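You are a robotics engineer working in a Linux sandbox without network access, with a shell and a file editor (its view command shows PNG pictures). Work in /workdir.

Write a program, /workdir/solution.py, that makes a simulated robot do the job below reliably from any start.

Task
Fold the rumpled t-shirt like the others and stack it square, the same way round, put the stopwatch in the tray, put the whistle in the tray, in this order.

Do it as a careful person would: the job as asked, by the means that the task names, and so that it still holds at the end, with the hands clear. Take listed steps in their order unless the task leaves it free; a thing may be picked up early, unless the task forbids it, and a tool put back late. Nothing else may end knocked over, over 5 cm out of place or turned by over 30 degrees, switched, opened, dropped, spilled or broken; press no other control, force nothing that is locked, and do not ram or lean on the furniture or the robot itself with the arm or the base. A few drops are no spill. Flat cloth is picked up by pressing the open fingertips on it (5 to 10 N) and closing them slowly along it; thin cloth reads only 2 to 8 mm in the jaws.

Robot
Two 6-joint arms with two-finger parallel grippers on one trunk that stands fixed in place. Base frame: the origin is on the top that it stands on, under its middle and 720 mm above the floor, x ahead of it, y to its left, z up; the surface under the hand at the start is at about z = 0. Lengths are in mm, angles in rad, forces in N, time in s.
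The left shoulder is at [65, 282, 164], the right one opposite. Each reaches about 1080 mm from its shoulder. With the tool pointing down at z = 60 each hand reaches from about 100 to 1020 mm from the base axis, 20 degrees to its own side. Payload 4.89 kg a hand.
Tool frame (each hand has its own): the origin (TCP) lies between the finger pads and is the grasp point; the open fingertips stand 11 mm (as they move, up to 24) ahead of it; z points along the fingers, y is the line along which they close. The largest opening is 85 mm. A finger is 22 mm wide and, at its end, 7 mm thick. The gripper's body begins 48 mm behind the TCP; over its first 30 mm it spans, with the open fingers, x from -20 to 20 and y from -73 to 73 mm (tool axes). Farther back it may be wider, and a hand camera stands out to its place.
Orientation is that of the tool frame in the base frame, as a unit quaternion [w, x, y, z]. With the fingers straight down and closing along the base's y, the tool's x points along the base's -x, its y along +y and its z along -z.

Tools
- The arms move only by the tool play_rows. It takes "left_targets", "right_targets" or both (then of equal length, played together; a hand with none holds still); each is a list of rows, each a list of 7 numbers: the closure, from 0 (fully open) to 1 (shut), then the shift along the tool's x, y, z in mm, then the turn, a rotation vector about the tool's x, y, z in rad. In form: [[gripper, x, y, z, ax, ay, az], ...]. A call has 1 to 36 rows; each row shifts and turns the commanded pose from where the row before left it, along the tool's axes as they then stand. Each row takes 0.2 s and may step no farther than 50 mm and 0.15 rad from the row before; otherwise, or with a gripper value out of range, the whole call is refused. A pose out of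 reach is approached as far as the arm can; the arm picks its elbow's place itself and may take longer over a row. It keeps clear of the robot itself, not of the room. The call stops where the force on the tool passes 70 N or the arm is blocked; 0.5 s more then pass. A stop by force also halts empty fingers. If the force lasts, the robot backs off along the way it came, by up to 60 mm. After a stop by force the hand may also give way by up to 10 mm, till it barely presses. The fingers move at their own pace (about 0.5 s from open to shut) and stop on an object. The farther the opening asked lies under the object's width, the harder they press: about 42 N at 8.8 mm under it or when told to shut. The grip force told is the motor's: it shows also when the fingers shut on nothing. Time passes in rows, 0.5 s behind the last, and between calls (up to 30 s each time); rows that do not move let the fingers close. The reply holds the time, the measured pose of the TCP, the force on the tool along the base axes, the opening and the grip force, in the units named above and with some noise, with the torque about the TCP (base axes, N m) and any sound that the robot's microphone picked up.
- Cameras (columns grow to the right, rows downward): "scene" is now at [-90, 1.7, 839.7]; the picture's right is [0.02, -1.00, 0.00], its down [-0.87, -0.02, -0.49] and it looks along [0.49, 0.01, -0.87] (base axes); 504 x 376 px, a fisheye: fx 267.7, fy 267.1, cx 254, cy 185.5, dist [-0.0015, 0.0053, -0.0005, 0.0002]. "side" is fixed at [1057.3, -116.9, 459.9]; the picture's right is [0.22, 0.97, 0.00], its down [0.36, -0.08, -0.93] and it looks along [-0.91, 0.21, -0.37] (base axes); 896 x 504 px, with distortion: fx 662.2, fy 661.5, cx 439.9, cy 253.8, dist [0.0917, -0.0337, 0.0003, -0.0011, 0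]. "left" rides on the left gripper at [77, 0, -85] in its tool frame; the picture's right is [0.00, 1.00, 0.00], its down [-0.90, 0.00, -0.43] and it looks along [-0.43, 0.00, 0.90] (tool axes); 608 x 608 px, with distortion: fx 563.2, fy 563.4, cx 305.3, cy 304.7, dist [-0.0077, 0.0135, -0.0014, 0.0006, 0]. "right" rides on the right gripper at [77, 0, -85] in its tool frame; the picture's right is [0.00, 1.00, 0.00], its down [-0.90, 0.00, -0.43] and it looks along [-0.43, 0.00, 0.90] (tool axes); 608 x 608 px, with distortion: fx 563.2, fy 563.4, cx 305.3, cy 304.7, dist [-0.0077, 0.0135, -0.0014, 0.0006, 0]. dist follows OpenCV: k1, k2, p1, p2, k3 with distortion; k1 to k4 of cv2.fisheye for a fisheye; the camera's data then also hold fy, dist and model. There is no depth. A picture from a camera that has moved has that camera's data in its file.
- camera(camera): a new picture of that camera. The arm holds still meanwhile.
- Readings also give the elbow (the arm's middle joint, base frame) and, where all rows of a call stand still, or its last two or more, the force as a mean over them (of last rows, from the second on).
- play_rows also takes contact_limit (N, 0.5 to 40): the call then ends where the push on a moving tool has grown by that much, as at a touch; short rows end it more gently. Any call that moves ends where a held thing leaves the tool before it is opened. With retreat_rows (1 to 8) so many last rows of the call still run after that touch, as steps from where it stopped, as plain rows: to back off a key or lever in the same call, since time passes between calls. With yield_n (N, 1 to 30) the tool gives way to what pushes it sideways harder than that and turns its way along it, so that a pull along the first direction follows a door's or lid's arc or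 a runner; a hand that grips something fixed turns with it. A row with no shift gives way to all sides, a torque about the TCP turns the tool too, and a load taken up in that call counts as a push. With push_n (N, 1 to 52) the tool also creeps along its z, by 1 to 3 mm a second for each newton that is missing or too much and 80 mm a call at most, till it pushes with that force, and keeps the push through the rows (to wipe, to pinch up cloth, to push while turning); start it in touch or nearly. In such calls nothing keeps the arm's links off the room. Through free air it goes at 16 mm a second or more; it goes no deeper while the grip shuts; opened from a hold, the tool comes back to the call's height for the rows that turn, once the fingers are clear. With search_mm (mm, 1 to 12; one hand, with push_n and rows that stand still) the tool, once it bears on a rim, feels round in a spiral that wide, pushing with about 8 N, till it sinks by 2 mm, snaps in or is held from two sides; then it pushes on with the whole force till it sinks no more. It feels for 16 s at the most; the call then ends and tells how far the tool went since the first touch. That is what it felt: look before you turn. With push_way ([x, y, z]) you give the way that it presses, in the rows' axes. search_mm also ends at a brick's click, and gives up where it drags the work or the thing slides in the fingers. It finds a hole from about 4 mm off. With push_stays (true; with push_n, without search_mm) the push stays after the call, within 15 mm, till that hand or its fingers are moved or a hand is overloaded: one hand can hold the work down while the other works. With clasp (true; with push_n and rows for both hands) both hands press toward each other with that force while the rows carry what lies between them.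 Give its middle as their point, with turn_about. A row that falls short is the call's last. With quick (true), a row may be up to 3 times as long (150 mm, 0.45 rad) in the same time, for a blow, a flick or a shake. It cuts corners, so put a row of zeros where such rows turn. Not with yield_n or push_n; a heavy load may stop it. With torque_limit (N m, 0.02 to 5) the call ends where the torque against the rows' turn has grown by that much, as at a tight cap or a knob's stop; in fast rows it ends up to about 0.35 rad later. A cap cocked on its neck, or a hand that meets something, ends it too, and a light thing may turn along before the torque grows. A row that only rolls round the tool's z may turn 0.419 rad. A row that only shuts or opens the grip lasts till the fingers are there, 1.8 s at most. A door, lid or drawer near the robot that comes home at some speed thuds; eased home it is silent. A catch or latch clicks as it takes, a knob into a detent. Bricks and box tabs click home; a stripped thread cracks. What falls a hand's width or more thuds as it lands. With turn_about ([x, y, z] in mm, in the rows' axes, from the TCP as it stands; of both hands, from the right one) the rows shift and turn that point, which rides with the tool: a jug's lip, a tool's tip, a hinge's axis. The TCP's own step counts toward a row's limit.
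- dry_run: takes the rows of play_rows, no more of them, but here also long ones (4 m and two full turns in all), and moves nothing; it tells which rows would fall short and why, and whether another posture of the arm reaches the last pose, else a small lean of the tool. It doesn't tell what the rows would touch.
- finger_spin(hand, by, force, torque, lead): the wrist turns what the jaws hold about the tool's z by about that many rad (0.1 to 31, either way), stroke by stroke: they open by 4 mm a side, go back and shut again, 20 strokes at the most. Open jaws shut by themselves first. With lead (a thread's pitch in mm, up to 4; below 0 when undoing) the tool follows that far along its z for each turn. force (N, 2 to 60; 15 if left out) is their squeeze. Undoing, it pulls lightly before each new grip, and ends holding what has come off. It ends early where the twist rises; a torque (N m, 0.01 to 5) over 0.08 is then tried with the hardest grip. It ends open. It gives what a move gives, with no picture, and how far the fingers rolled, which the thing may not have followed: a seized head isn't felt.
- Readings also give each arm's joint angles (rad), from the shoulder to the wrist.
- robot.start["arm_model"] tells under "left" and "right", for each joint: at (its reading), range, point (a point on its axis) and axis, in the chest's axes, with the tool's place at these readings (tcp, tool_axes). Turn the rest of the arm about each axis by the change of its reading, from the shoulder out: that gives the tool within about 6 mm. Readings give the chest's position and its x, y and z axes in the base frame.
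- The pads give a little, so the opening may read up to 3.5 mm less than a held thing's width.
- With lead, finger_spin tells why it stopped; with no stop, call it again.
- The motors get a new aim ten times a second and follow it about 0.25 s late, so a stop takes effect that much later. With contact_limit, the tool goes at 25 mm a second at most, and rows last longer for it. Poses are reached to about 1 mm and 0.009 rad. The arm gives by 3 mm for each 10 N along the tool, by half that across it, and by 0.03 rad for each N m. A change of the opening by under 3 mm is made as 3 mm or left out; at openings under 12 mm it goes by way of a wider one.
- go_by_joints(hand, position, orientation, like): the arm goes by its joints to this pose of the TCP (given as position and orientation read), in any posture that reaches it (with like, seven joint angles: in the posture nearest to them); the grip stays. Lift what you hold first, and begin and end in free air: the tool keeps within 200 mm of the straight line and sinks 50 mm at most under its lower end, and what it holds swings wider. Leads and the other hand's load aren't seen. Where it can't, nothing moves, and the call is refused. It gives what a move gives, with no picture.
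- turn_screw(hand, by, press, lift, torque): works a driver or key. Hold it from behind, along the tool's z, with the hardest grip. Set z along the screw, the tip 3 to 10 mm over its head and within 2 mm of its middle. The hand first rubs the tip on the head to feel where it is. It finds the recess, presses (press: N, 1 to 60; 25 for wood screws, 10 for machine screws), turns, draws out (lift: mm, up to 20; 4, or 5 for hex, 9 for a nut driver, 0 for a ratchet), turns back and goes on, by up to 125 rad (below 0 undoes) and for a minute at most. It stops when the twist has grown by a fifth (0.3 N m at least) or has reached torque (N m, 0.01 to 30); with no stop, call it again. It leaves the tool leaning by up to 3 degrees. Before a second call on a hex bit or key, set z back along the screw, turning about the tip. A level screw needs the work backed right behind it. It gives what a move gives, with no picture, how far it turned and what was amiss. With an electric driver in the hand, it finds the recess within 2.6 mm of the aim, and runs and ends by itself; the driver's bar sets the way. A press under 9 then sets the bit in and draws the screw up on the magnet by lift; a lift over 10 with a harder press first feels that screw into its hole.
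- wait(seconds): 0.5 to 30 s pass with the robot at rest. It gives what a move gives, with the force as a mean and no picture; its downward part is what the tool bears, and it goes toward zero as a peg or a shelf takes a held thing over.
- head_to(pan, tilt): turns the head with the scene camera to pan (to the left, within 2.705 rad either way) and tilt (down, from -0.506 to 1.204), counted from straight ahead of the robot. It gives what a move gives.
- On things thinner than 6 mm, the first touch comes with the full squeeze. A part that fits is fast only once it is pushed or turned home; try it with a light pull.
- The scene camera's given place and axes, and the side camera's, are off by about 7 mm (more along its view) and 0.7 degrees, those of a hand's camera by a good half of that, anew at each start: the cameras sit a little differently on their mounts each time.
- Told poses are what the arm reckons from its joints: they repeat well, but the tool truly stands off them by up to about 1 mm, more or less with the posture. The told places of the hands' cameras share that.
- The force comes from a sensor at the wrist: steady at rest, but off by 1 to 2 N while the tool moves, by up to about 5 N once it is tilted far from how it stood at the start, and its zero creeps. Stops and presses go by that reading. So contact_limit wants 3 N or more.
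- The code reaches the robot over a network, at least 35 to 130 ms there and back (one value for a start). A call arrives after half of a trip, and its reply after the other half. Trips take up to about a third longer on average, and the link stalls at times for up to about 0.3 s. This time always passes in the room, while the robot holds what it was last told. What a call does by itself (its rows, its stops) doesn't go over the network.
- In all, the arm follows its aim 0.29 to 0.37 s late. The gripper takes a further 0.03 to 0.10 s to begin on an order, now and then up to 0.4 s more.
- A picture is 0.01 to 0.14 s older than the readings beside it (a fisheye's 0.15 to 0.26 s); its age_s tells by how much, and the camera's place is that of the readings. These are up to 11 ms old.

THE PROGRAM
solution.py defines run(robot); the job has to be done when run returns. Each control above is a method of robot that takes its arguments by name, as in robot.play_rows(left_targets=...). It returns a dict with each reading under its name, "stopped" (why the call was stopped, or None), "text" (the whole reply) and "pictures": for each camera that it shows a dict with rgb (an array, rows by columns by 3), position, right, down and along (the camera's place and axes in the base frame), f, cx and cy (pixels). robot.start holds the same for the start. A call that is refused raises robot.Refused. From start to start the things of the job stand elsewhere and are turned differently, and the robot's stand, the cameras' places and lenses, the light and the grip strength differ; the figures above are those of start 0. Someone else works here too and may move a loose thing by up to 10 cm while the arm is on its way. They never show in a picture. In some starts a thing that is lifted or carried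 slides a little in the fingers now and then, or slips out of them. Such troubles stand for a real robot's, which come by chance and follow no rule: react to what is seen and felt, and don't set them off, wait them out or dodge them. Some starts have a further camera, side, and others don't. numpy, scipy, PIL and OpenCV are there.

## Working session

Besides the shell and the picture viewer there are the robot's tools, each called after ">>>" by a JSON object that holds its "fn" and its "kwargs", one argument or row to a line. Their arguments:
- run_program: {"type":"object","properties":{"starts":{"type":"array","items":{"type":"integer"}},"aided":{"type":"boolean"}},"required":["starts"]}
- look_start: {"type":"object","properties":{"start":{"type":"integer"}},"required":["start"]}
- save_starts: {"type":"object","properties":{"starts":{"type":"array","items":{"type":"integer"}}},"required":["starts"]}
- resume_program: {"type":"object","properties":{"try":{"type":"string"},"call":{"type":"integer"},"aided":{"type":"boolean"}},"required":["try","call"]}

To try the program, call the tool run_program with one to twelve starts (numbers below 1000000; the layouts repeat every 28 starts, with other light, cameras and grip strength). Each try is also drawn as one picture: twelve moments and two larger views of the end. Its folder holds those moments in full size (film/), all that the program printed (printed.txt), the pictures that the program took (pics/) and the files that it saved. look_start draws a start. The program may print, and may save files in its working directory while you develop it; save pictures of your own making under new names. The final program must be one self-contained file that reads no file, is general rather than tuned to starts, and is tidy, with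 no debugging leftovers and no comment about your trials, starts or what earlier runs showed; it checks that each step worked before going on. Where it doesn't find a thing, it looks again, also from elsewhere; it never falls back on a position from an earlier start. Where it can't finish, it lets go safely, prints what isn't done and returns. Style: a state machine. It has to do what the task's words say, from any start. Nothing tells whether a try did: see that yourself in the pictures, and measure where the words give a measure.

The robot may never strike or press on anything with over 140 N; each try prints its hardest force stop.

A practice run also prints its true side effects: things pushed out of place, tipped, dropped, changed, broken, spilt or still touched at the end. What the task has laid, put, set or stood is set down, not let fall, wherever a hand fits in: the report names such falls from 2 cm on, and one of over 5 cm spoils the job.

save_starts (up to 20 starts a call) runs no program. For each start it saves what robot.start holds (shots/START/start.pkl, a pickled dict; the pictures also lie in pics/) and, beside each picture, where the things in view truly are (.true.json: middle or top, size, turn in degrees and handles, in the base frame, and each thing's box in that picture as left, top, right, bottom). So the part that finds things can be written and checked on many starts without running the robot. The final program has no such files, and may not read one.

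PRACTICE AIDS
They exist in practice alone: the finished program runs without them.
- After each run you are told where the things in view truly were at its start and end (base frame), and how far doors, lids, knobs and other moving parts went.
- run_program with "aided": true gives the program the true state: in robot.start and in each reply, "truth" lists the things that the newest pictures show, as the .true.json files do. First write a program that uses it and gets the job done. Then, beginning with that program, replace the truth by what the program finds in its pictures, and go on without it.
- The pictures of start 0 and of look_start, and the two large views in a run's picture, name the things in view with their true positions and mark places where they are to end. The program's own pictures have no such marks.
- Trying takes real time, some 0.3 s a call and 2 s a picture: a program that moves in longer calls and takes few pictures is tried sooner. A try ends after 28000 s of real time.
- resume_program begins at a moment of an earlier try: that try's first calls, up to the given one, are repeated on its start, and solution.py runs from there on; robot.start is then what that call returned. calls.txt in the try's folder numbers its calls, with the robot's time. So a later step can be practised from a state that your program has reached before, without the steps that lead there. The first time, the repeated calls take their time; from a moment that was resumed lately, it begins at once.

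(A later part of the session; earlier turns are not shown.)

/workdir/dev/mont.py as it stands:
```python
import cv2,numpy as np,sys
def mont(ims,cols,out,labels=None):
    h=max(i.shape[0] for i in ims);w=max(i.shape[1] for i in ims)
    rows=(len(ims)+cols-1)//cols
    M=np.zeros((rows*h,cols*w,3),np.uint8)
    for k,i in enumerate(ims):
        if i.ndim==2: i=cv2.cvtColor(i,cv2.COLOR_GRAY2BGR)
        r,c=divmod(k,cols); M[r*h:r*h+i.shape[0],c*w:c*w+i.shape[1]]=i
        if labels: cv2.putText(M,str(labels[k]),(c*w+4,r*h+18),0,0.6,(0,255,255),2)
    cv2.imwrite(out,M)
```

```bash
cd /workdir; cat > dev/base.py <<'E'
import math
import time
import pickle
import cv2
import numpy as np
from scipy.spatial.transform import Rotation as Rot, Slerp

HANDS = ("left", "right")


class View:
    """A picture with its camera model."""

    def __init__(self, pic):
        self.rgb = np.asarray(pic["rgb"])
        self.pos = np.array(pic["position"], float)
        self.axes = np.array([pic["right"], pic["down"], pic["along"]], float)
        self.f = np.array([pic["f"], pic.get("fy", pic["f"])], float)
        self.c = np.array([pic["cx"], pic["cy"]], float)
        self.fisheye = pic.get("model") == "fisheye"
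        self.dist = np.zeros(5)
        given = np.ravel(pic.get("dist", []))
        self.dist[:len(given)] = given

    def project(self, points):
        q = (np.asarray(points, float) - self.pos) @ self.axes.T
        k = self.dist
        if self.fisheye:
            r = np.hypot(q[..., 0], q[..., 1]) + 1e-9
            t = np.arctan2(r, q[..., 2])
            s = t * (1 + k[0] * t**2 + k[1] * t**4 + k[2] * t**6 + k[3] * t**8) / r
            n = q[..., :2] * s[..., None]
        else:
            z = np.maximum(q[..., 2], 1e-3)
            x, y = np.clip(q[..., 0] / z, -1.2, 1.2), np.clip(q[..., 1] / z, -1.2, 1.2)
            r2 = x * x + y * y
            s = 1 + k[0] * r2 + k[1] * r2**2 + k[4] * r2**3
            n = np.stack([x * s + 2 * k[2] * x * y + k[3] * (r2 + 2 * x * x),
                          y * s + k[2] * (r2 + 2 * y * y) + 2 * k[3] * x * y], -1)
        return n * self.f + self.c

    def rays(self, pixels):
        p = np.asarray(pixels, float).reshape(-1, 1, 2)
        K = np.array([[self.f[0], 0, self.c[0]], [0, self.f[1], self.c[1]], [0, 0, 1]])
        if self.fisheye:
            n = cv2.fisheye.undistortPoints(p, K, self.dist[:4])
        else:
            n = cv2.undistortPoints(p, K, self.dist)
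        d = np.c_[n.reshape(-1, 2), np.ones(len(p))] @ self.axes
        return d / np.linalg.norm(d, axis=1, keepdims=True)

    def on_plane(self, pixels, z):
        d = self.rays(pixels)
        return self.pos + d * ((z - self.pos[2]) / d[:, 2:3])

    def ortho(self, x0, x1, y0, y1, step, z=0.0):
        xs = np.arange(x1, x0, -step)
        ys = np.arange(y1, y0, -step)
        X, Y = np.meshgrid(xs, ys, indexing="ij")
        uv = self.project(np.stack([X, Y, np.full_like(X, z, dtype=float)], -1)).astype(np.float32)
        return cv2.remap(self.rgb, uv[..., 0], uv[..., 1], cv2.INTER_CUBIC)


def rot_of(quat):
    w, x, y, z = quat
    return Rot.from_quat([x, y, z, w])


DOWN = rot_of([0, 0, 1, 0])


def down(yaw=0.0, lean=0.0, toward=0.0):
    """Fingers down, turned by yaw; the fingertips lean by `lean` toward the heading `toward` (degrees)."""
    t = math.radians(toward)
    axis = np.array([math.sin(t), -math.cos(t), 0.0])
    return Rot.from_rotvec(axis * math.radians(lean)) * Rot.from_euler("z", yaw, degrees=True) * DOWN


class Bot:
    def __init__(self, robot):
        self.robot = robot
        self.last = robot.start
        self.grip = {h: (0.0 if self.last[h + "_opening"] > 80 else 1.0 if self.last[h + "_opening"] < 20 else 1 - self.last[h + "_opening"] / 85) for h in HANDS}
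        self.aim = {}
        self.sync()
        self.n = 0

    def sync(self):
        for h in HANDS:
            self.aim[h] = (self.pos(h), rot_of(self.last[h + "_orientation"]))

    def pos(self, h):
        return np.array(self.last[h + "_position"], float)

    def force(self, h):
        return np.array(self.last[h + "_contact_force"], float)

    def rows(self, h, poses):
        p, r = self.aim[h]
        out = []
        for q, s, g in poses:
            out.append([float(g), *map(float, r.inv().apply(q - p)), *map(float, (r.inv() * s).as_rotvec())])
            p, r = q, s
        return out

    def play(self, tracks, **kw):
        n = max(len(t) for t in tracks.values())
        for i in range(0, n, 36):
            args = {h + "_targets": self.rows(h, t[i:i + 36]) for h, t in tracks.items()}
            self.last = self.robot.play_rows(**args, **kw)
            for h, t in tracks.items():
                q, s, g = t[i:i + 36][-1]
                self.aim[h] = (np.array(q, float), s)
                self.grip[h] = g
            if self.last["stopped"] or "push_n" in kw:
                for h in tracks:
                    self.aim[h] = (self.pos(h), rot_of(self.last[h + "_orientation"]))
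            if self.last["stopped"]:
                print("  stopped:", self.last["stopped"])
                return False
        return True

    def move(self, *legs, step=45.0, turn=0.14, **kw):
        """Each leg: {hand: (position or None, rotation or None, grip or None), 'step':, 'n':}"""
        hands = [h for h in HANDS if any(h in leg for leg in legs)]
        cur = {h: (*self.aim[h], self.grip[h]) for h in hands}
        tracks = {h: [] for h in hands}
        for leg in legs:
            goal = {}
            n = leg.get("n", 1)
            for h in hands:
                given = (tuple(leg.get(h, ())) + (None,) * 3)[:3]
                p, r, g = [c if v is None else v for v, c in zip(given, cur[h])]
                goal[h] = (np.array(p, float), r, g)
                n = max(n, math.ceil(np.linalg.norm(goal[h][0] - cur[h][0]) / leg.get("step", step)),
                        math.ceil((cur[h][1].inv() * r).magnitude() / turn))
            for h in hands:
                (p0, r0, g0), (p1, r1, g1) = cur[h], goal[h]
                w = (r0.inv() * r1).as_rotvec()
                for k in range(1, n + 1):
                    t = k / n
                    tracks[h].append((p0 + (p1 - p0) * t, r0 * Rot.from_rotvec(w * t), g0 + (g1 - g0) * t))
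            cur = goal
        return self.play(tracks, **kw)

    def look(self, cam, name=None):
        r = self.robot.camera(camera=cam)
        pic = r["pictures"][cam]
        self.n += 1
        with open(f"p{self.n:03d}_{name or cam}.pkl", "wb") as f:
            pickle.dump({"pic": pic, "truth": r.get("truth"), "aim": {h: self.pos(h) for h in HANDS}}, f)
        self.truth = r.get("truth")
        return View(pic)

    def say(self, tag=""):
        l = self.last
        print(tag, "t", l["time"], *[f"| {h[0]} p{l[h + '_position']} F{l[h + '_contact_force']} o{l[h + '_opening']}" for h in HANDS])
        for t in l.get("truth") or []:
            if isinstance(t, dict) and "rumpled" in t["name"]:
                print("    ", {k: t[k] for k in ("own_corners", "neck", "lies_open", "top_z") if k in t})
E
python3 -c "
import sys;sys.path.insert(0,'dev')
from mont import *
from base import *
R=[0,1,2,3,7,8,9,16,19]
ims=[]
for i in R:
    d=pickle.load(open(f'shots/{i}/start.pkl','rb'))
    o=View(d['pictures']['scene']).ortho(-200,800,-1000,900,3)[...,::-1].copy()
    for x in range(-200,801,200): cv2.line(o,(0,int((800-x)/3)),(o.shape[1],int((800-x)/3)),(0,255,0) if x==0 else (200,200,200),1)
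    for y in range(-1000,901,200): cv2.line(o,(int((900-y)/3),0),(int((900-y)/3),o.shape[0]),(0,255,0) if y==0 else (200,200,200),1)
    ims.append(o)
mont(ims,3,'v/a.png',R)
"
```

```text
(no output)
```

View /workdir/v/a.png

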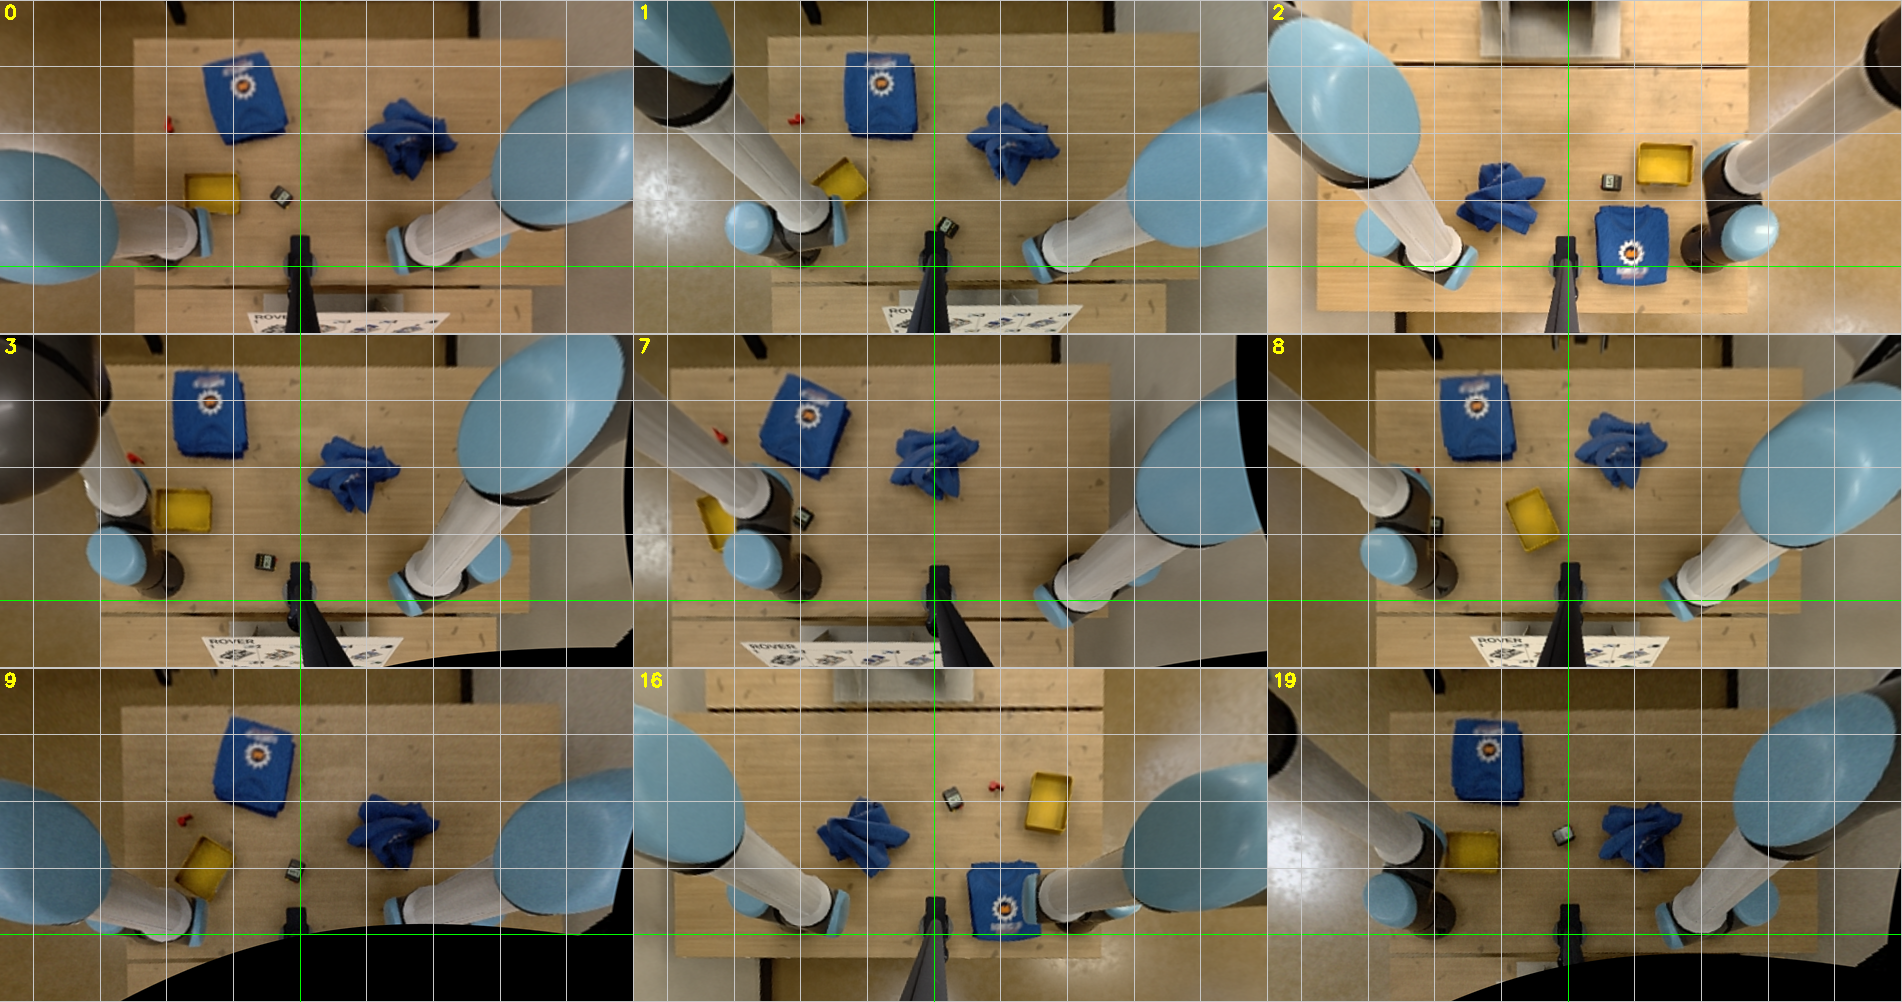

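```bash
cd /workdir; cat > dev/e1.py <<'E'

def run(robot):
    b = Bot(robot)
    print(robot.start.get("truth"))
    b.last = robot.head_to(pan=-0.3, tilt=1.05)
    cam = down(0, 25.5, 180)
    b.move({"right": ([376+33, -319, 250], cam), "left": ([493+33, 163, 250], cam)})
    b.say()
    b.look("right"); b.look("left"); b.look("scene")
    b.move({"right": ([400, -319, 200], down(0)), "left": ([400, 420, 120], down(-90, 30, -90))})
    b.look("left")
    b.move({"left": ([400, 300, 400], down(0))})
    b.move({"right": ([400, -319, 110], down(0))})
    b.move({"right": ([400, -319, 10], down(0))}, contact_limit=6)
    print(b.last["text"])
    b.move({"right": (None, None, 1.0), "n": 8}, {"right": (), "n": 2}, push_n=6)
    print(b.last["text"])
    b.move({"right": ([400, -319, 300],)})
    b.say(); b.look("side")
    b.move({"right": ([400, -250, 650],)})
    b.say(); b.look("side"); b.look("scene")
    print(b.last["text"])
E
cat dev/base.py dev/e1.py > solution.py
```

```text
(no output)
```

>>> {"fn": "run_program", "kwargs": {
  "starts": [0],
  "aided": true
}}

```text
start 0: the program ran to its end; ended at 27 s after 16 calls; force stops 0; side effects: team shirt is still touched; picture: runs/003_start0/film.png
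truly, at the start (base frame, mm): rumpled team t-shirt middle [376.0, -319.0, 26.0], its own corners (two of the hem, then the upper outer ends) [[434.0, -306.0, 6.0], [400.0, -348.0, 2.0], [372.0, -285.0, 1.0], [353.0, -464.0, 7.0]], the middle of its top edge [330.0, -350.0, 2.0], 21% lying open; stopwatch middle [206.0, 53.0, 10.0], turned 140.0 degrees; match tray top [214.0, 258.0, 4.0], turned -89.0 degrees; whistle middle [421.0, 385.0, 9.0], turned -13.0 degrees; folded team t-shirt middle [493.0, 163.0, 31.0], turned 107.0 degrees; folded team t-shirt middle [484.0, 150.0, 10.0], turned 104.0 degrees; tray middle [214.0, 258.0, 15.0], turned -89.0 degrees
truly, at the end (base frame, mm): rumpled team t-shirt middle [384.0, -248.0, 575.0], its own corners (two of the hem, then the upper outer ends) [[442.0, -242.0, 619.0], [397.0, -271.0, 587.0], [380.0, -219.0, 416.0], [393.0, -314.0, 484.0]], the middle of its top edge [331.0, -248.0, 483.0], 13% lying open; stopwatch middle [206.0, 53.0, 10.0], turned 140.0 degrees; match tray top [214.0, 258.0, 4.0], turned -89.0 degrees; whistle middle [421.0, 385.0, 9.0], turned -13.0 degrees; folded team t-shirt middle [493.0, 163.0, 31.0], turned 107.0 degrees; folded team t-shirt middle [484.0, 150.0, 10.0], turned 104.0 degrees; tray middle [214.0, 258.0, 15.0], turned -89.0 degrees
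pan, tilt: [-0.3, 1.052]
stopped in row 3 (right hand): the force on the tool changed by as much as was asked; the commanded pose now lies on the row's line, as far along as the tool got
time: 22.1
left_position: [400.3, 300.8, 399.7]
left_orientation: [0.001, 0.003, 1.0, 0.001]
left_contact_force: [-0.2, -0.7, -0.1]
left_mean force: [-0.1, -0.75, -0.06]
left_torque: [0.11, -0.04, -0.01]
left_opening: 85.1
left_gripper_force: 0.0
left_joint angles: [-0.042, -0.36, 0.0, 1.724, 1.368, 1.573, -0.047]
left_elbow: [-89.1, 407.2, 562.1]
right_position: [400.5, -319.0, 42.1]
right_orientation: [0.002, 0.002, 1.0, 0.002]
right_contact_force: [1.4, -0.8, 7.4]
right_mean force: [0.75, 1.47, 10.61]
right_torque: [0.08, 0.08, -0.08]
right_opening: 11.2
right_gripper_force: 41.5
right_joint angles: [-0.101, -0.044, 0.0, 2.505, 2.464, 1.567, -0.098]
right_elbow: [42.0, -411.0, 589.0]
right joints allow a turn about the tool's z of: [3.142, -2.967]
chest position: [0.0, 0.1, 164.1]
chest axes: [[1.0, 0.0, 0.0001], [0.0, 1.0, -0.0001], [-0.0001, 0.0001, 1.0]]
head pan, tilt: [-0.3, 1.052]
 t 24.1 | l p[400.3, 300.7, 399.6] F[-0.2, -0.9, 0.1] o85.1 | r p[400.6, -317.9, 297.3] F[-0.1, -0.9, -1.1] o10.9
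     {'own_corners': [[441.0, -313.0, 269.0], [397.0, -341.0, 237.0], [378.0, -294.0, 66.0], [390.0, -388.0, 135.0]], 'neck': [333.0, -319.0, 133.0], 'lies_open': 0.13, 'top_z': 328.0}
 t 26.7 | l p[400.3, 300.8, 399.6] F[-0.1, -0.6, 0.0] o85.1 | r p[400.9, -247.1, 647.1] F[0.3, -0.1, -1.0] o10.9
     {'own_corners': [[442.0, -242.0, 619.0], [397.0, -271.0, 587.0], [380.0, -224.0, 416.0], [395.0, -315.0, 485.0]], 'neck': [333.0, -251.0, 483.0], 'lies_open': 0.13, 'top_z': 678.0}
time: 26.7
left_position: [400.3, 300.8, 399.6]
left_orientation: [0.001, 0.003, 1.0, 0.001]
left_contact_force: [-0.1, -0.6, 0.0]
left_torque: [0.1, -0.02, -0.01]
left_opening: 85.1
left_gripper_force: 0.1
left_joint angles: [-0.042, -0.36, 0.0, 1.724, 1.368, 1.573, -0.047]
left_elbow: [-89.1, 407.2, 562.1]
right_position: [400.9, -247.1, 647.1]
right_orientation: [0.0, 0.002, 1.0, 0.002]
right_contact_force: [0.3, -0.1, -1.0]
right_torque: [0.02, 0.03, -0.08]
right_opening: 10.9
right_gripper_force: 40.1
right_joint angles: [0.11, 0.012, 0.0, 0.688, 0.7, 1.567, 0.112]
right_elbow: [63.9, -412.0, 589.0]
right joints allow a turn about the tool's z of: [2.793, -3.142]
chest position: [0.0, 0.1, 164.1]
chest axes: [[1.0, 0.0001, 0.0], [-0.0001, 1.0, 0.0], [0.0, 0.0, 1.0]]
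head pan, tilt: [-0.3, 1.052]
```

```bash
cd /workdir; ls -R | grep -v "^000_\|shots" | tail -70
```

```text
pics
start.pkl


pics
start.pkl


pics
start.pkl


pics
start.pkl


pics
start.pkl


pics
start.pkl


pics
start.pkl


pics
start.pkl


pics
start.pkl


pics
start.pkl


pics
start.pkl


pics
start.pkl


pics
start.pkl


pics
start.pkl


pics
start.pkl


./start0:
pics

./start0/pics:

./v:
a.png
sc0.png
sc1.png
sc2.png
```

```bash
cd /workdir; ls -la --time-style=full-iso runs/003_start0 runs/003_start0/pics | cut -c24-; cat runs/003_start0/calls.txt; head -c 2500 runs/003_start0/printed.txt | tail -c 1200; python3 -c "
import sys;sys.path.insert(0,'dev')
from mont import *
import glob,pickle
fs=sorted(glob.glob('runs/003_start0/p0*.pkl'))
ims=[pickle.load(open(f,'rb'))['pic']['rgb'][...,::-1] for f in fs]
mont([cv2.resize(ims[i],None,fx=1.5,fy=1.5) for i in (0,1)],2,'v/a.png')
mont([ims[i] for i in (3,4,5,6)],2,'v/b.png')
"
```

```text
t    4096 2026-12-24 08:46:53.513758017 +0000 .
t    4096 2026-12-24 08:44:44.645752581 +0000 ..
t     281 1970-01-01 00:00:00.000000000 +0000 calls.txt
t    4096 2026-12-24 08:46:53.505758016 +0000 film
t 1131049 1970-01-01 00:00:00.000000000 +0000 film.png
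t 1110949 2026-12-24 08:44:49.217885349 +0000 p001_right.pkl
t 1110949 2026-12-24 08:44:50.048604743 +0000 p002_left.pkl
t  570462 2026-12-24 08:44:51.210110734 +0000 p003_scene.pkl
t 1110949 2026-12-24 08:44:54.399682876 +0000 p004_left.pkl
t 1356709 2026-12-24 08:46:09.711044482 +0000 p005_side.pkl
t 1356709 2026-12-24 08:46:29.426369494 +0000 p006_side.pkl
t  570462 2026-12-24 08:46:31.225472821 +0000 p007_scene.pkl
t    4096 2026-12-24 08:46:31.216510334 +0000 pics
t    4873 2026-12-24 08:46:31.225472821 +0000 printed.txt
t    7378 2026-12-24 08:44:44.651515723 +0000 solution.py



t   4096 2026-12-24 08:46:31.216510334 +0000 .
t   4096 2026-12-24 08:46:53.513758017 +0000 ..
t    269 1970-01-01 00:00:00.000000000 +0000 000_left.json
t 512908 1970-01-01 00:00:00.000000000 +0000 000_left.png
t    273 1970-01-01 00:00:00.000000000 +0000 000_right.json
t 536000 1970-01-01 00:00:00.000000000 +0000 000_right.png
t    270 1970-01-01 00:00:00.000000000 +0000 000_scene.json
t 256910 1970-01-01 00:00:00.000000000 +0000 000_scene.png
t    275 1970-01-01 00:00:00.000000000 +0000 000_side.json
t 549626 1970-01-01 00:00:00.000000000 +0000 000_side.png
t    266 1970-01-01 00:00:00.000000000 +0000 003_right.json
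t 546914 1970-01-01 00:00:00.000000000 +0000 003_right.png
t    260 1970-01-01 00:00:00.000000000 +0000 004_left.json
t 518996 1970-01-01 00:00:00.000000000 +0000 004_left.png
t    273 1970-01-01 00:00:00.000000000 +0000 005_scene.json
t 265373 1970-01-01 00:00:00.000000000 +0000 005_scene.png
t    271 1970-01-01 00:00:00.000000000 +0000 007_left.json
t 513434 1970-01-01 00:00:00.000000000 +0000 007_left.png
t    275 1970-01-01 00:00:00.000000000 +0000 016_side.json
t 545808 1970-01-01 00:00:00.000000000 +0000 016_side.png
t    275 1970-01-01 00:00:00.000000000 +0000 018_side.json
t 538668 1970-01-01 00:00:00.000000000 +0000 018_side.png
t    273 1970-01-01 00:00:00.000000000 +0000 019_scene.json
t 262158 1970-01-01 00:00:00.000000000 +0000 019_scene.png
1 1.3 s head_to
2 4.0 s play_rows
3 4.2 s camera
4 4.3 s camera
5 4.4 s camera
6 8.7 s play_rows
7 8.9 s camera
8 12.1 s play_rows
9 13.3 s play_rows
10 17.7 s play_rows
11 22.1 s play_rows
12 24.1 s play_rows
13 24.2 s camera
14 26.7 s play_rows
15 26.9 s camera
16 27.0 s camera
 [372.0, -285.0, 1.0], [353.0, -464.0, 7.0]], 'neck': [330.0, -350.0, 2.0], 'lies_open': 0.21, 'top_z': 80.0}
  stopped: stopped in row 3 (right hand): the force on the tool changed by as much as was asked; the commanded pose now lies on the row's line, as far along as the tool got
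time: 17.7
left_position: [400.3, 300.8, 399.7]
left_orientation: [0.001, 0.003, 1.0, 0.001]
left_contact_force: [-0.1, -0.8, -0.1]
left_torque: [0.13, -0.02, -0.01]
left_opening: 85.1
left_gripper_force: 0.1
left_joint angles: [-0.042, -0.36, 0.0, 1.724, 1.368, 1.573, -0.047]
left_elbow: [-89.1, 407.2, 562.1]
right_position: [400.3, -319.3, 28.6]
right_orientation: [0.0, 0.002, 1.0, 0.003]
right_contact_force: [0.4, -0.9, 4.0]
right_torque: [0.3, 0.09, -0.01]
right_opening: 85.8
right_gripper_force: 1.5
right_joint angles: [-0.103, -0.002, 0.0, 2.52, 2.519, 1.566, -0.099]
right_elbow: [60.0, -412.9, 589.0]
right joints allow a turn about the tool's z of: [3.142, -2.967]
chest position: [0.0, 0.1, 164.1]
chest axes: [[1.0, 0.0, 0.0001], [0.0, 1.0, 0.0], [-0.0001, 0.0, 1.0]]
head pan, tilt: [-0.3, 1.052]
stopped in row 3 (right hand): the force on the tool changed by as much as was asked; the commanded po
```

View /workdir/v/a.png

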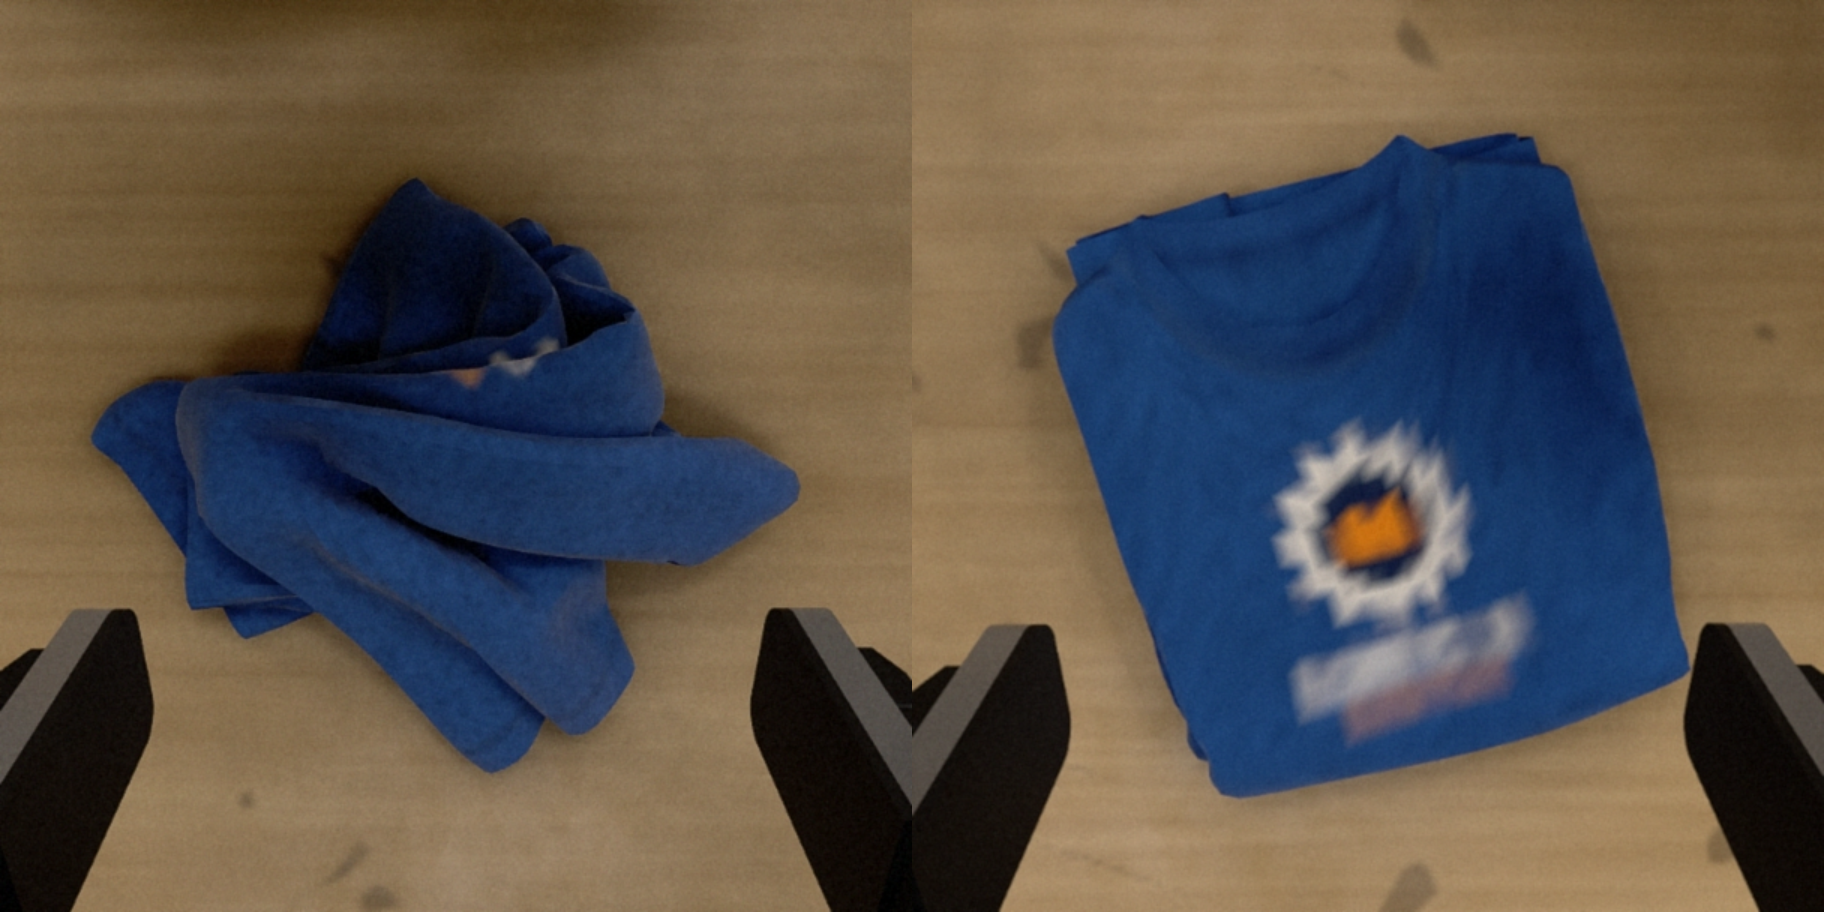

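View /workdir/v/b.png

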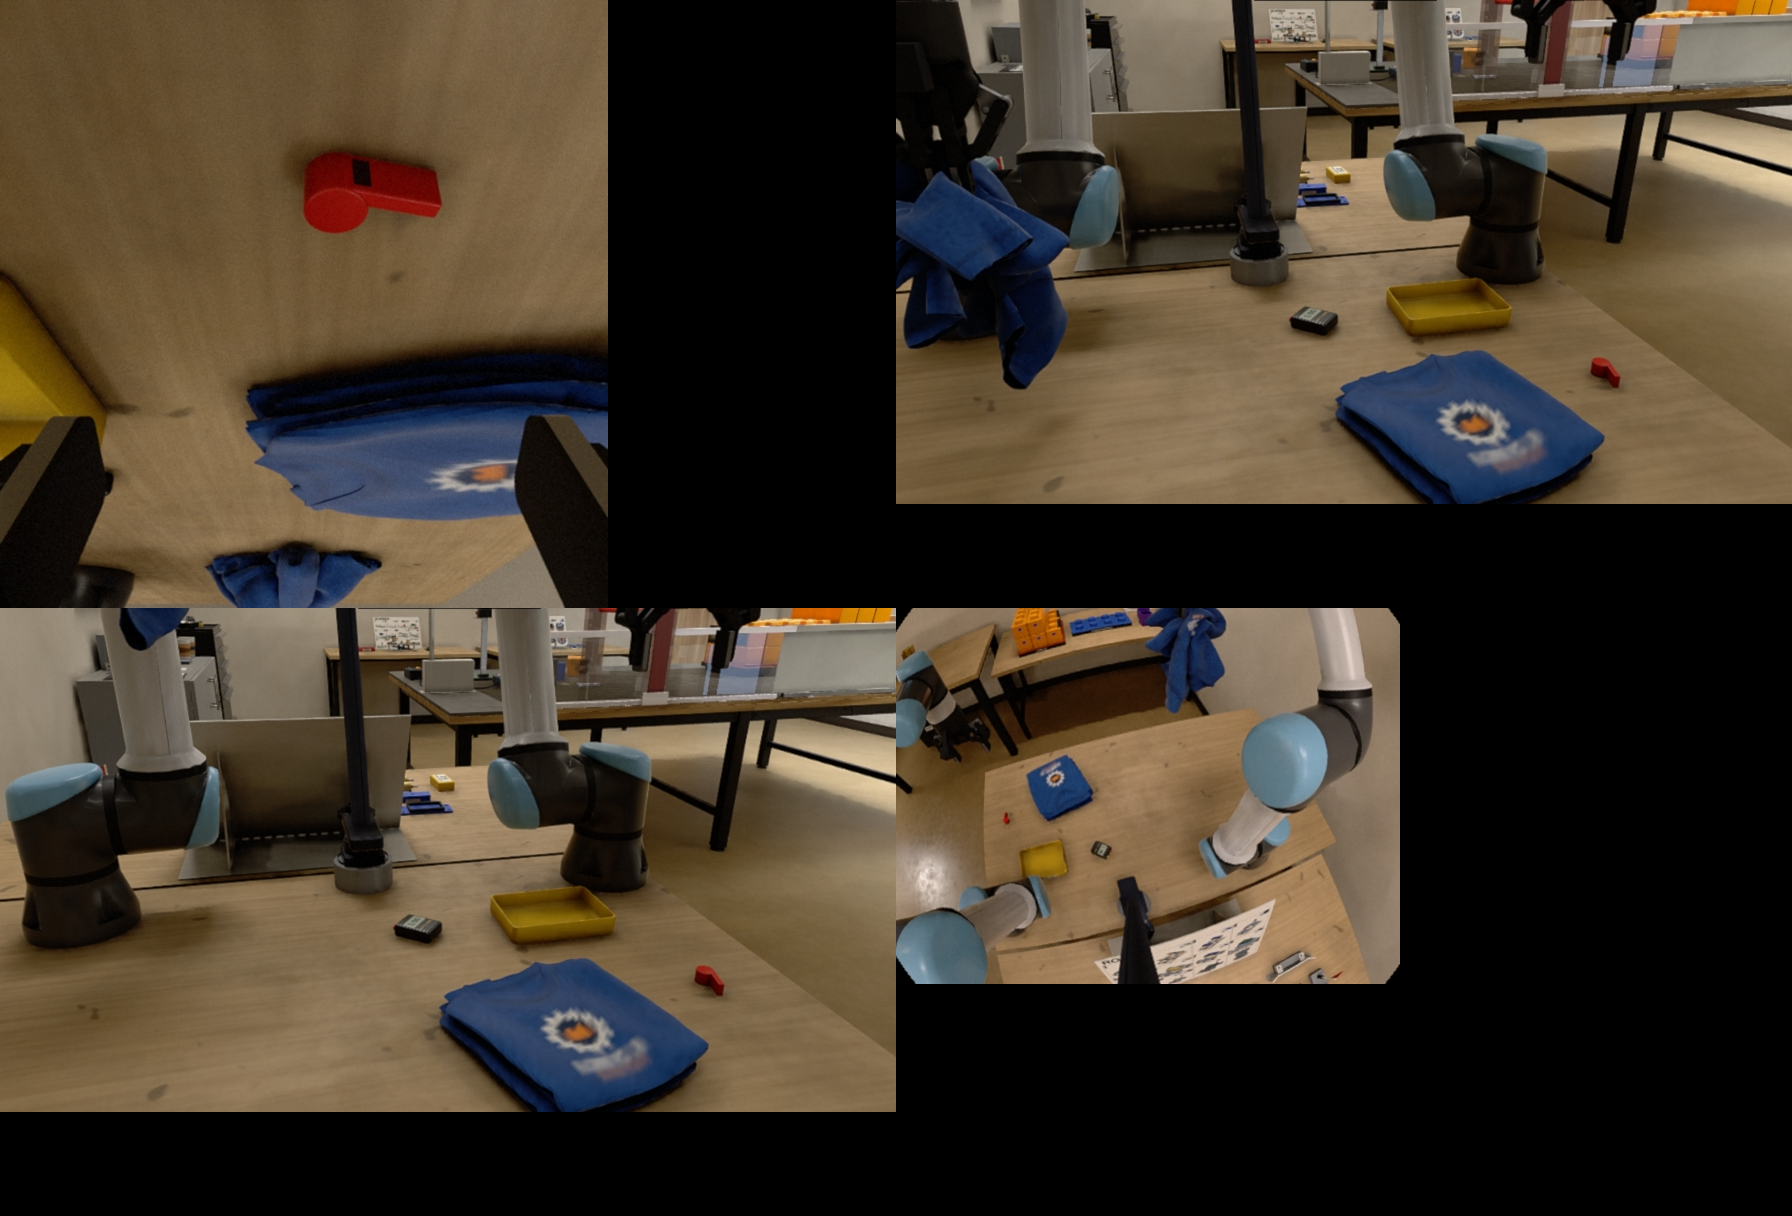

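```bash
cd /workdir; cat > dev/kin.py <<'E'

def arm_points(hand, p, r):
    """Joint angles and link points of an arm for a tool pose, or None where it doesn't reach."""
    m = np.array([1.0, -1.0, 1.0]) if hand == "left" else np.ones(3)
    M = r.as_matrix()
    p, tx, tz = np.asarray(p, float) * m, M[:, 0] * m, M[:, 2] * m
    base, up = np.array([60.0, -420.0, 164.0]), np.array([0.0, 0.0, 1.0])
    w3 = p - 242 * tz
    d = w3 - base
    rho = math.hypot(d[0], d[1])
    if rho < 140:
        return None
    q1 = math.atan2(d[1], d[0]) - math.asin(134 / rho)
    er, el = np.array([math.cos(q1), math.sin(q1), 0]), np.array([-math.sin(q1), math.cos(q1), 0])
    q6 = math.acos(np.clip(tz @ el, -1, 1))
    phi = math.atan2(tz @ er, -tz[2])
    a5 = math.cos(phi) * er + math.sin(phi) * up
    w2 = w3 - 100 * a5
    a, b = (w2 - base) @ er, w2[2] - base[2]
    c = (a * a + b * b - 425**2 - 392**2) / (2 * 425 * 392)
    if abs(c) > 1:
        return None
    q4 = math.acos(c)
    q2 = math.atan2(a, b) - math.atan2(392 * math.sin(q4), 425 + 392 * c)
    q7 = math.atan2(np.cross(-a5, tx) @ tz, -a5 @ tx)
    elbow = base + 425 * (math.sin(q2) * er + math.cos(q2) * up)
    pts = np.array([base, base + 138 * el, elbow + 138 * el, elbow + 7 * el, w2 - 127 * el, w2, w3, p - 60 * tz, p + 77 * tx - 95 * tz]) * m
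    return np.array([q1, q2, 0, q4, phi + q2 + q4, q6, q7]), pts
E
cat > dev/e2.py <<'E'

def shirt(b):
    t = b.truth
    t = t["things"] if isinstance(t, dict) else t
    s = [x for x in t if "rumpled" in x["name"]]
    if s: print("   TRUTH", {k: s[0][k] for k in ("own_corners", "neck", "lies_open", "top_z")})
    return s[0] if s else None

def tip_ahead(o):
    return 24 - 56.8 + math.sqrt(57.15**2 - (o / 2 - 6)**2)

def wrap(a, period=360):
    return (a + period / 2) % period - period / 2

def heading(v):
    return math.degrees(math.atan2(v[1], v[0]))

def pinch(b, spots, o=45, top=10):
    g = 1 - o / 85
    z = tip_ahead(o)
    b.move({h: ([*p, z + 90], r, g) for h, (p, r) in spots.items()}, {h: ([*p, z + top + 4], r, g) for h, (p, r) in spots.items()})
    b.move({**{h: ([*p, z + 1.5], r, g) for h, (p, r) in spots.items()}, "n": 3})
    b.say("down")
    b.move({**{h: (None, None, 1.0) for h in spots}, "n": 5}, push_n=7)
    b.say("pinched")

def run(robot):
    b = Bot(robot)
    b.truth = robot.start["truth"]
    s = shirt(b)
    c, t = np.array(s["centre"][:2]), np.array(s["own_corners"][3][:2])
    u = (t - c) / np.linalg.norm(t - c)
    b.last = robot.head_to(pan=-0.4, tilt=0.85)
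    yaw = wrap(heading(u) + 60, 180) - 60
    pinch(b, {"right": (t - 18 * u, down(yaw))}, o=70, top=20)
    b.move({"right": ([*(t - 60 * u), 300], down(yaw))}, {"right": ([480, -150, 800], down(yaw, 60, 30))})
    b.say("up")
    b.look("side"); b.look("scene"); s = shirt(b)
    k = int(np.argmin([p[2] for p in s["own_corners"]]))
    low = s["own_corners"][k][2]
    L = 800 - low
    print("hang", L, k)
    b.move({"right": ([480, -120, L + 10], down(yaw, 40, 30))}, {"right": ([480, -480, L - 280], down(yaw)), "step": 35})
    b.look("side"); b.look("scene"); s = shirt(b)
    t = np.array(s["own_corners"][k][:2])
    b.move({"left": ([t[0] + 33, t[1] - 20, 250], down(0, 25.5, 180))})
    b.look("left")
    pinch(b, {"left": (t + [0, -25], down(-90))}, o=60, top=15)
    b.move({"left": ([480, 0, 450], down(-90)), "right": ([480, -L + 120, 450], down(-90))})
    for i in range(12):
        b.move({"left": (b.aim["left"][0] + [0, 15, 0],)})
        b.say("stretch")
        if b.force("right")[1] - b.force("left")[1] > 6: break
    b.look("side"); b.look("scene"); s = shirt(b)
    span = b.aim["left"][0][1] - b.aim["right"][0][1] - 8
    def both(x, z, y=-20): return {"left": ([x, y, z],), "right": ([x, y - span, z],)}
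    b.move(both(300, 380), {**both(620, 60), "step": 35})
    b.look("side"); b.look("scene"); s = shirt(b)
    b.move(both(620, 32), {"left": (None, None, 0.4), "right": (None, None, 0.4), "n": 2}, both(620, 150), {"left": ([500, -150, 450], down(0, 25.5, 180), 0), "right": ([500, -500, 450], down(0, 25.5, 180), 0)})
    b.look("left"); b.look("right"); b.look("scene"); s = shirt(b)
E
cat dev/base.py dev/kin.py dev/e2.py > solution.py; python3 -c "
from solution import *
for i in (0,3,7,22):
    d=pickle.load(open(f'shots/{i}/start.pkl','rb'))
    for h in HANDS: print(np.round(arm_points(h,d[h+'_position'],rot_of(d[h+'_orientation']))[0],3),d[h+'_joint angles'],d[h+'_position'])
print(arm_points('right',[480,-150,800],down(-90,60,30))[0])
print(arm_points('right',[480,-120,720],down(-90,40,30))[0])
print(arm_points('right',[300,-650,380],down(-90))[0])
"
```

```text
[-0.037 -0.196  0.     1.709  1.513  1.571 -0.037] [-0.037, -0.195, 0.0, 1.709, 1.513, 1.571, -0.037] [473.3, 301.1, 361.5]
[0.21  0.043 0.    1.515 1.559 1.569 0.21 ] [0.209, 0.044, 0.0, 1.515, 1.559, 1.569, 0.211] [531.2, -182.2, 351.5]
[-1.62  -0.33   0.     1.947  1.615  1.571 -1.62 ] [-1.62, -0.33, 0.0, 1.948, 1.616, 1.571, -1.62] [176.4, 779.6, 305.6]
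[0.446 0.304 0.    1.309 1.613 1.571 0.446] [0.447, 0.304, 0.0, 1.311, 1.614, 1.571, 0.447] [560.5, -32.4, 311.1]
[-1.545  0.044  0.     1.697  1.741  1.571 -1.545] [-1.545, 0.044, 0.0, 1.696, 1.74, 1.571, -1.545] [207.0, 921.4, 280.0]
[0.568 0.204 0.    1.371 1.573 1.57  0.568] [0.569, 0.204, 0.0, 1.37, 1.573, 1.571, 0.567] [474.9, 3.8, 336.5]
[-1.604 -0.366  0.     2.019  1.647  1.571 -1.606] [-1.604, -0.367, 0.0, 2.019, 1.648, 1.571, -1.606] [182.8, 761.3, 286.2]
[0.445 0.3   0.    1.286 1.588 1.572 0.445] [0.445, 0.3, 0.0, 1.285, 1.587, 1.571, 0.445] [560.3, -33.2, 322.2]
[ 0.12572671 -0.21710302  0.          1.07214511  1.86632656  1.22860938
  1.8872654 ]
[ 0.28216839 -0.09268157  0.          0.95508112  1.54607785  1.41649959
  1.90795997]
[-1.17903752 -0.43956263  0.          1.82199862  1.38243599  1.57079633
  0.3917588 ]
```

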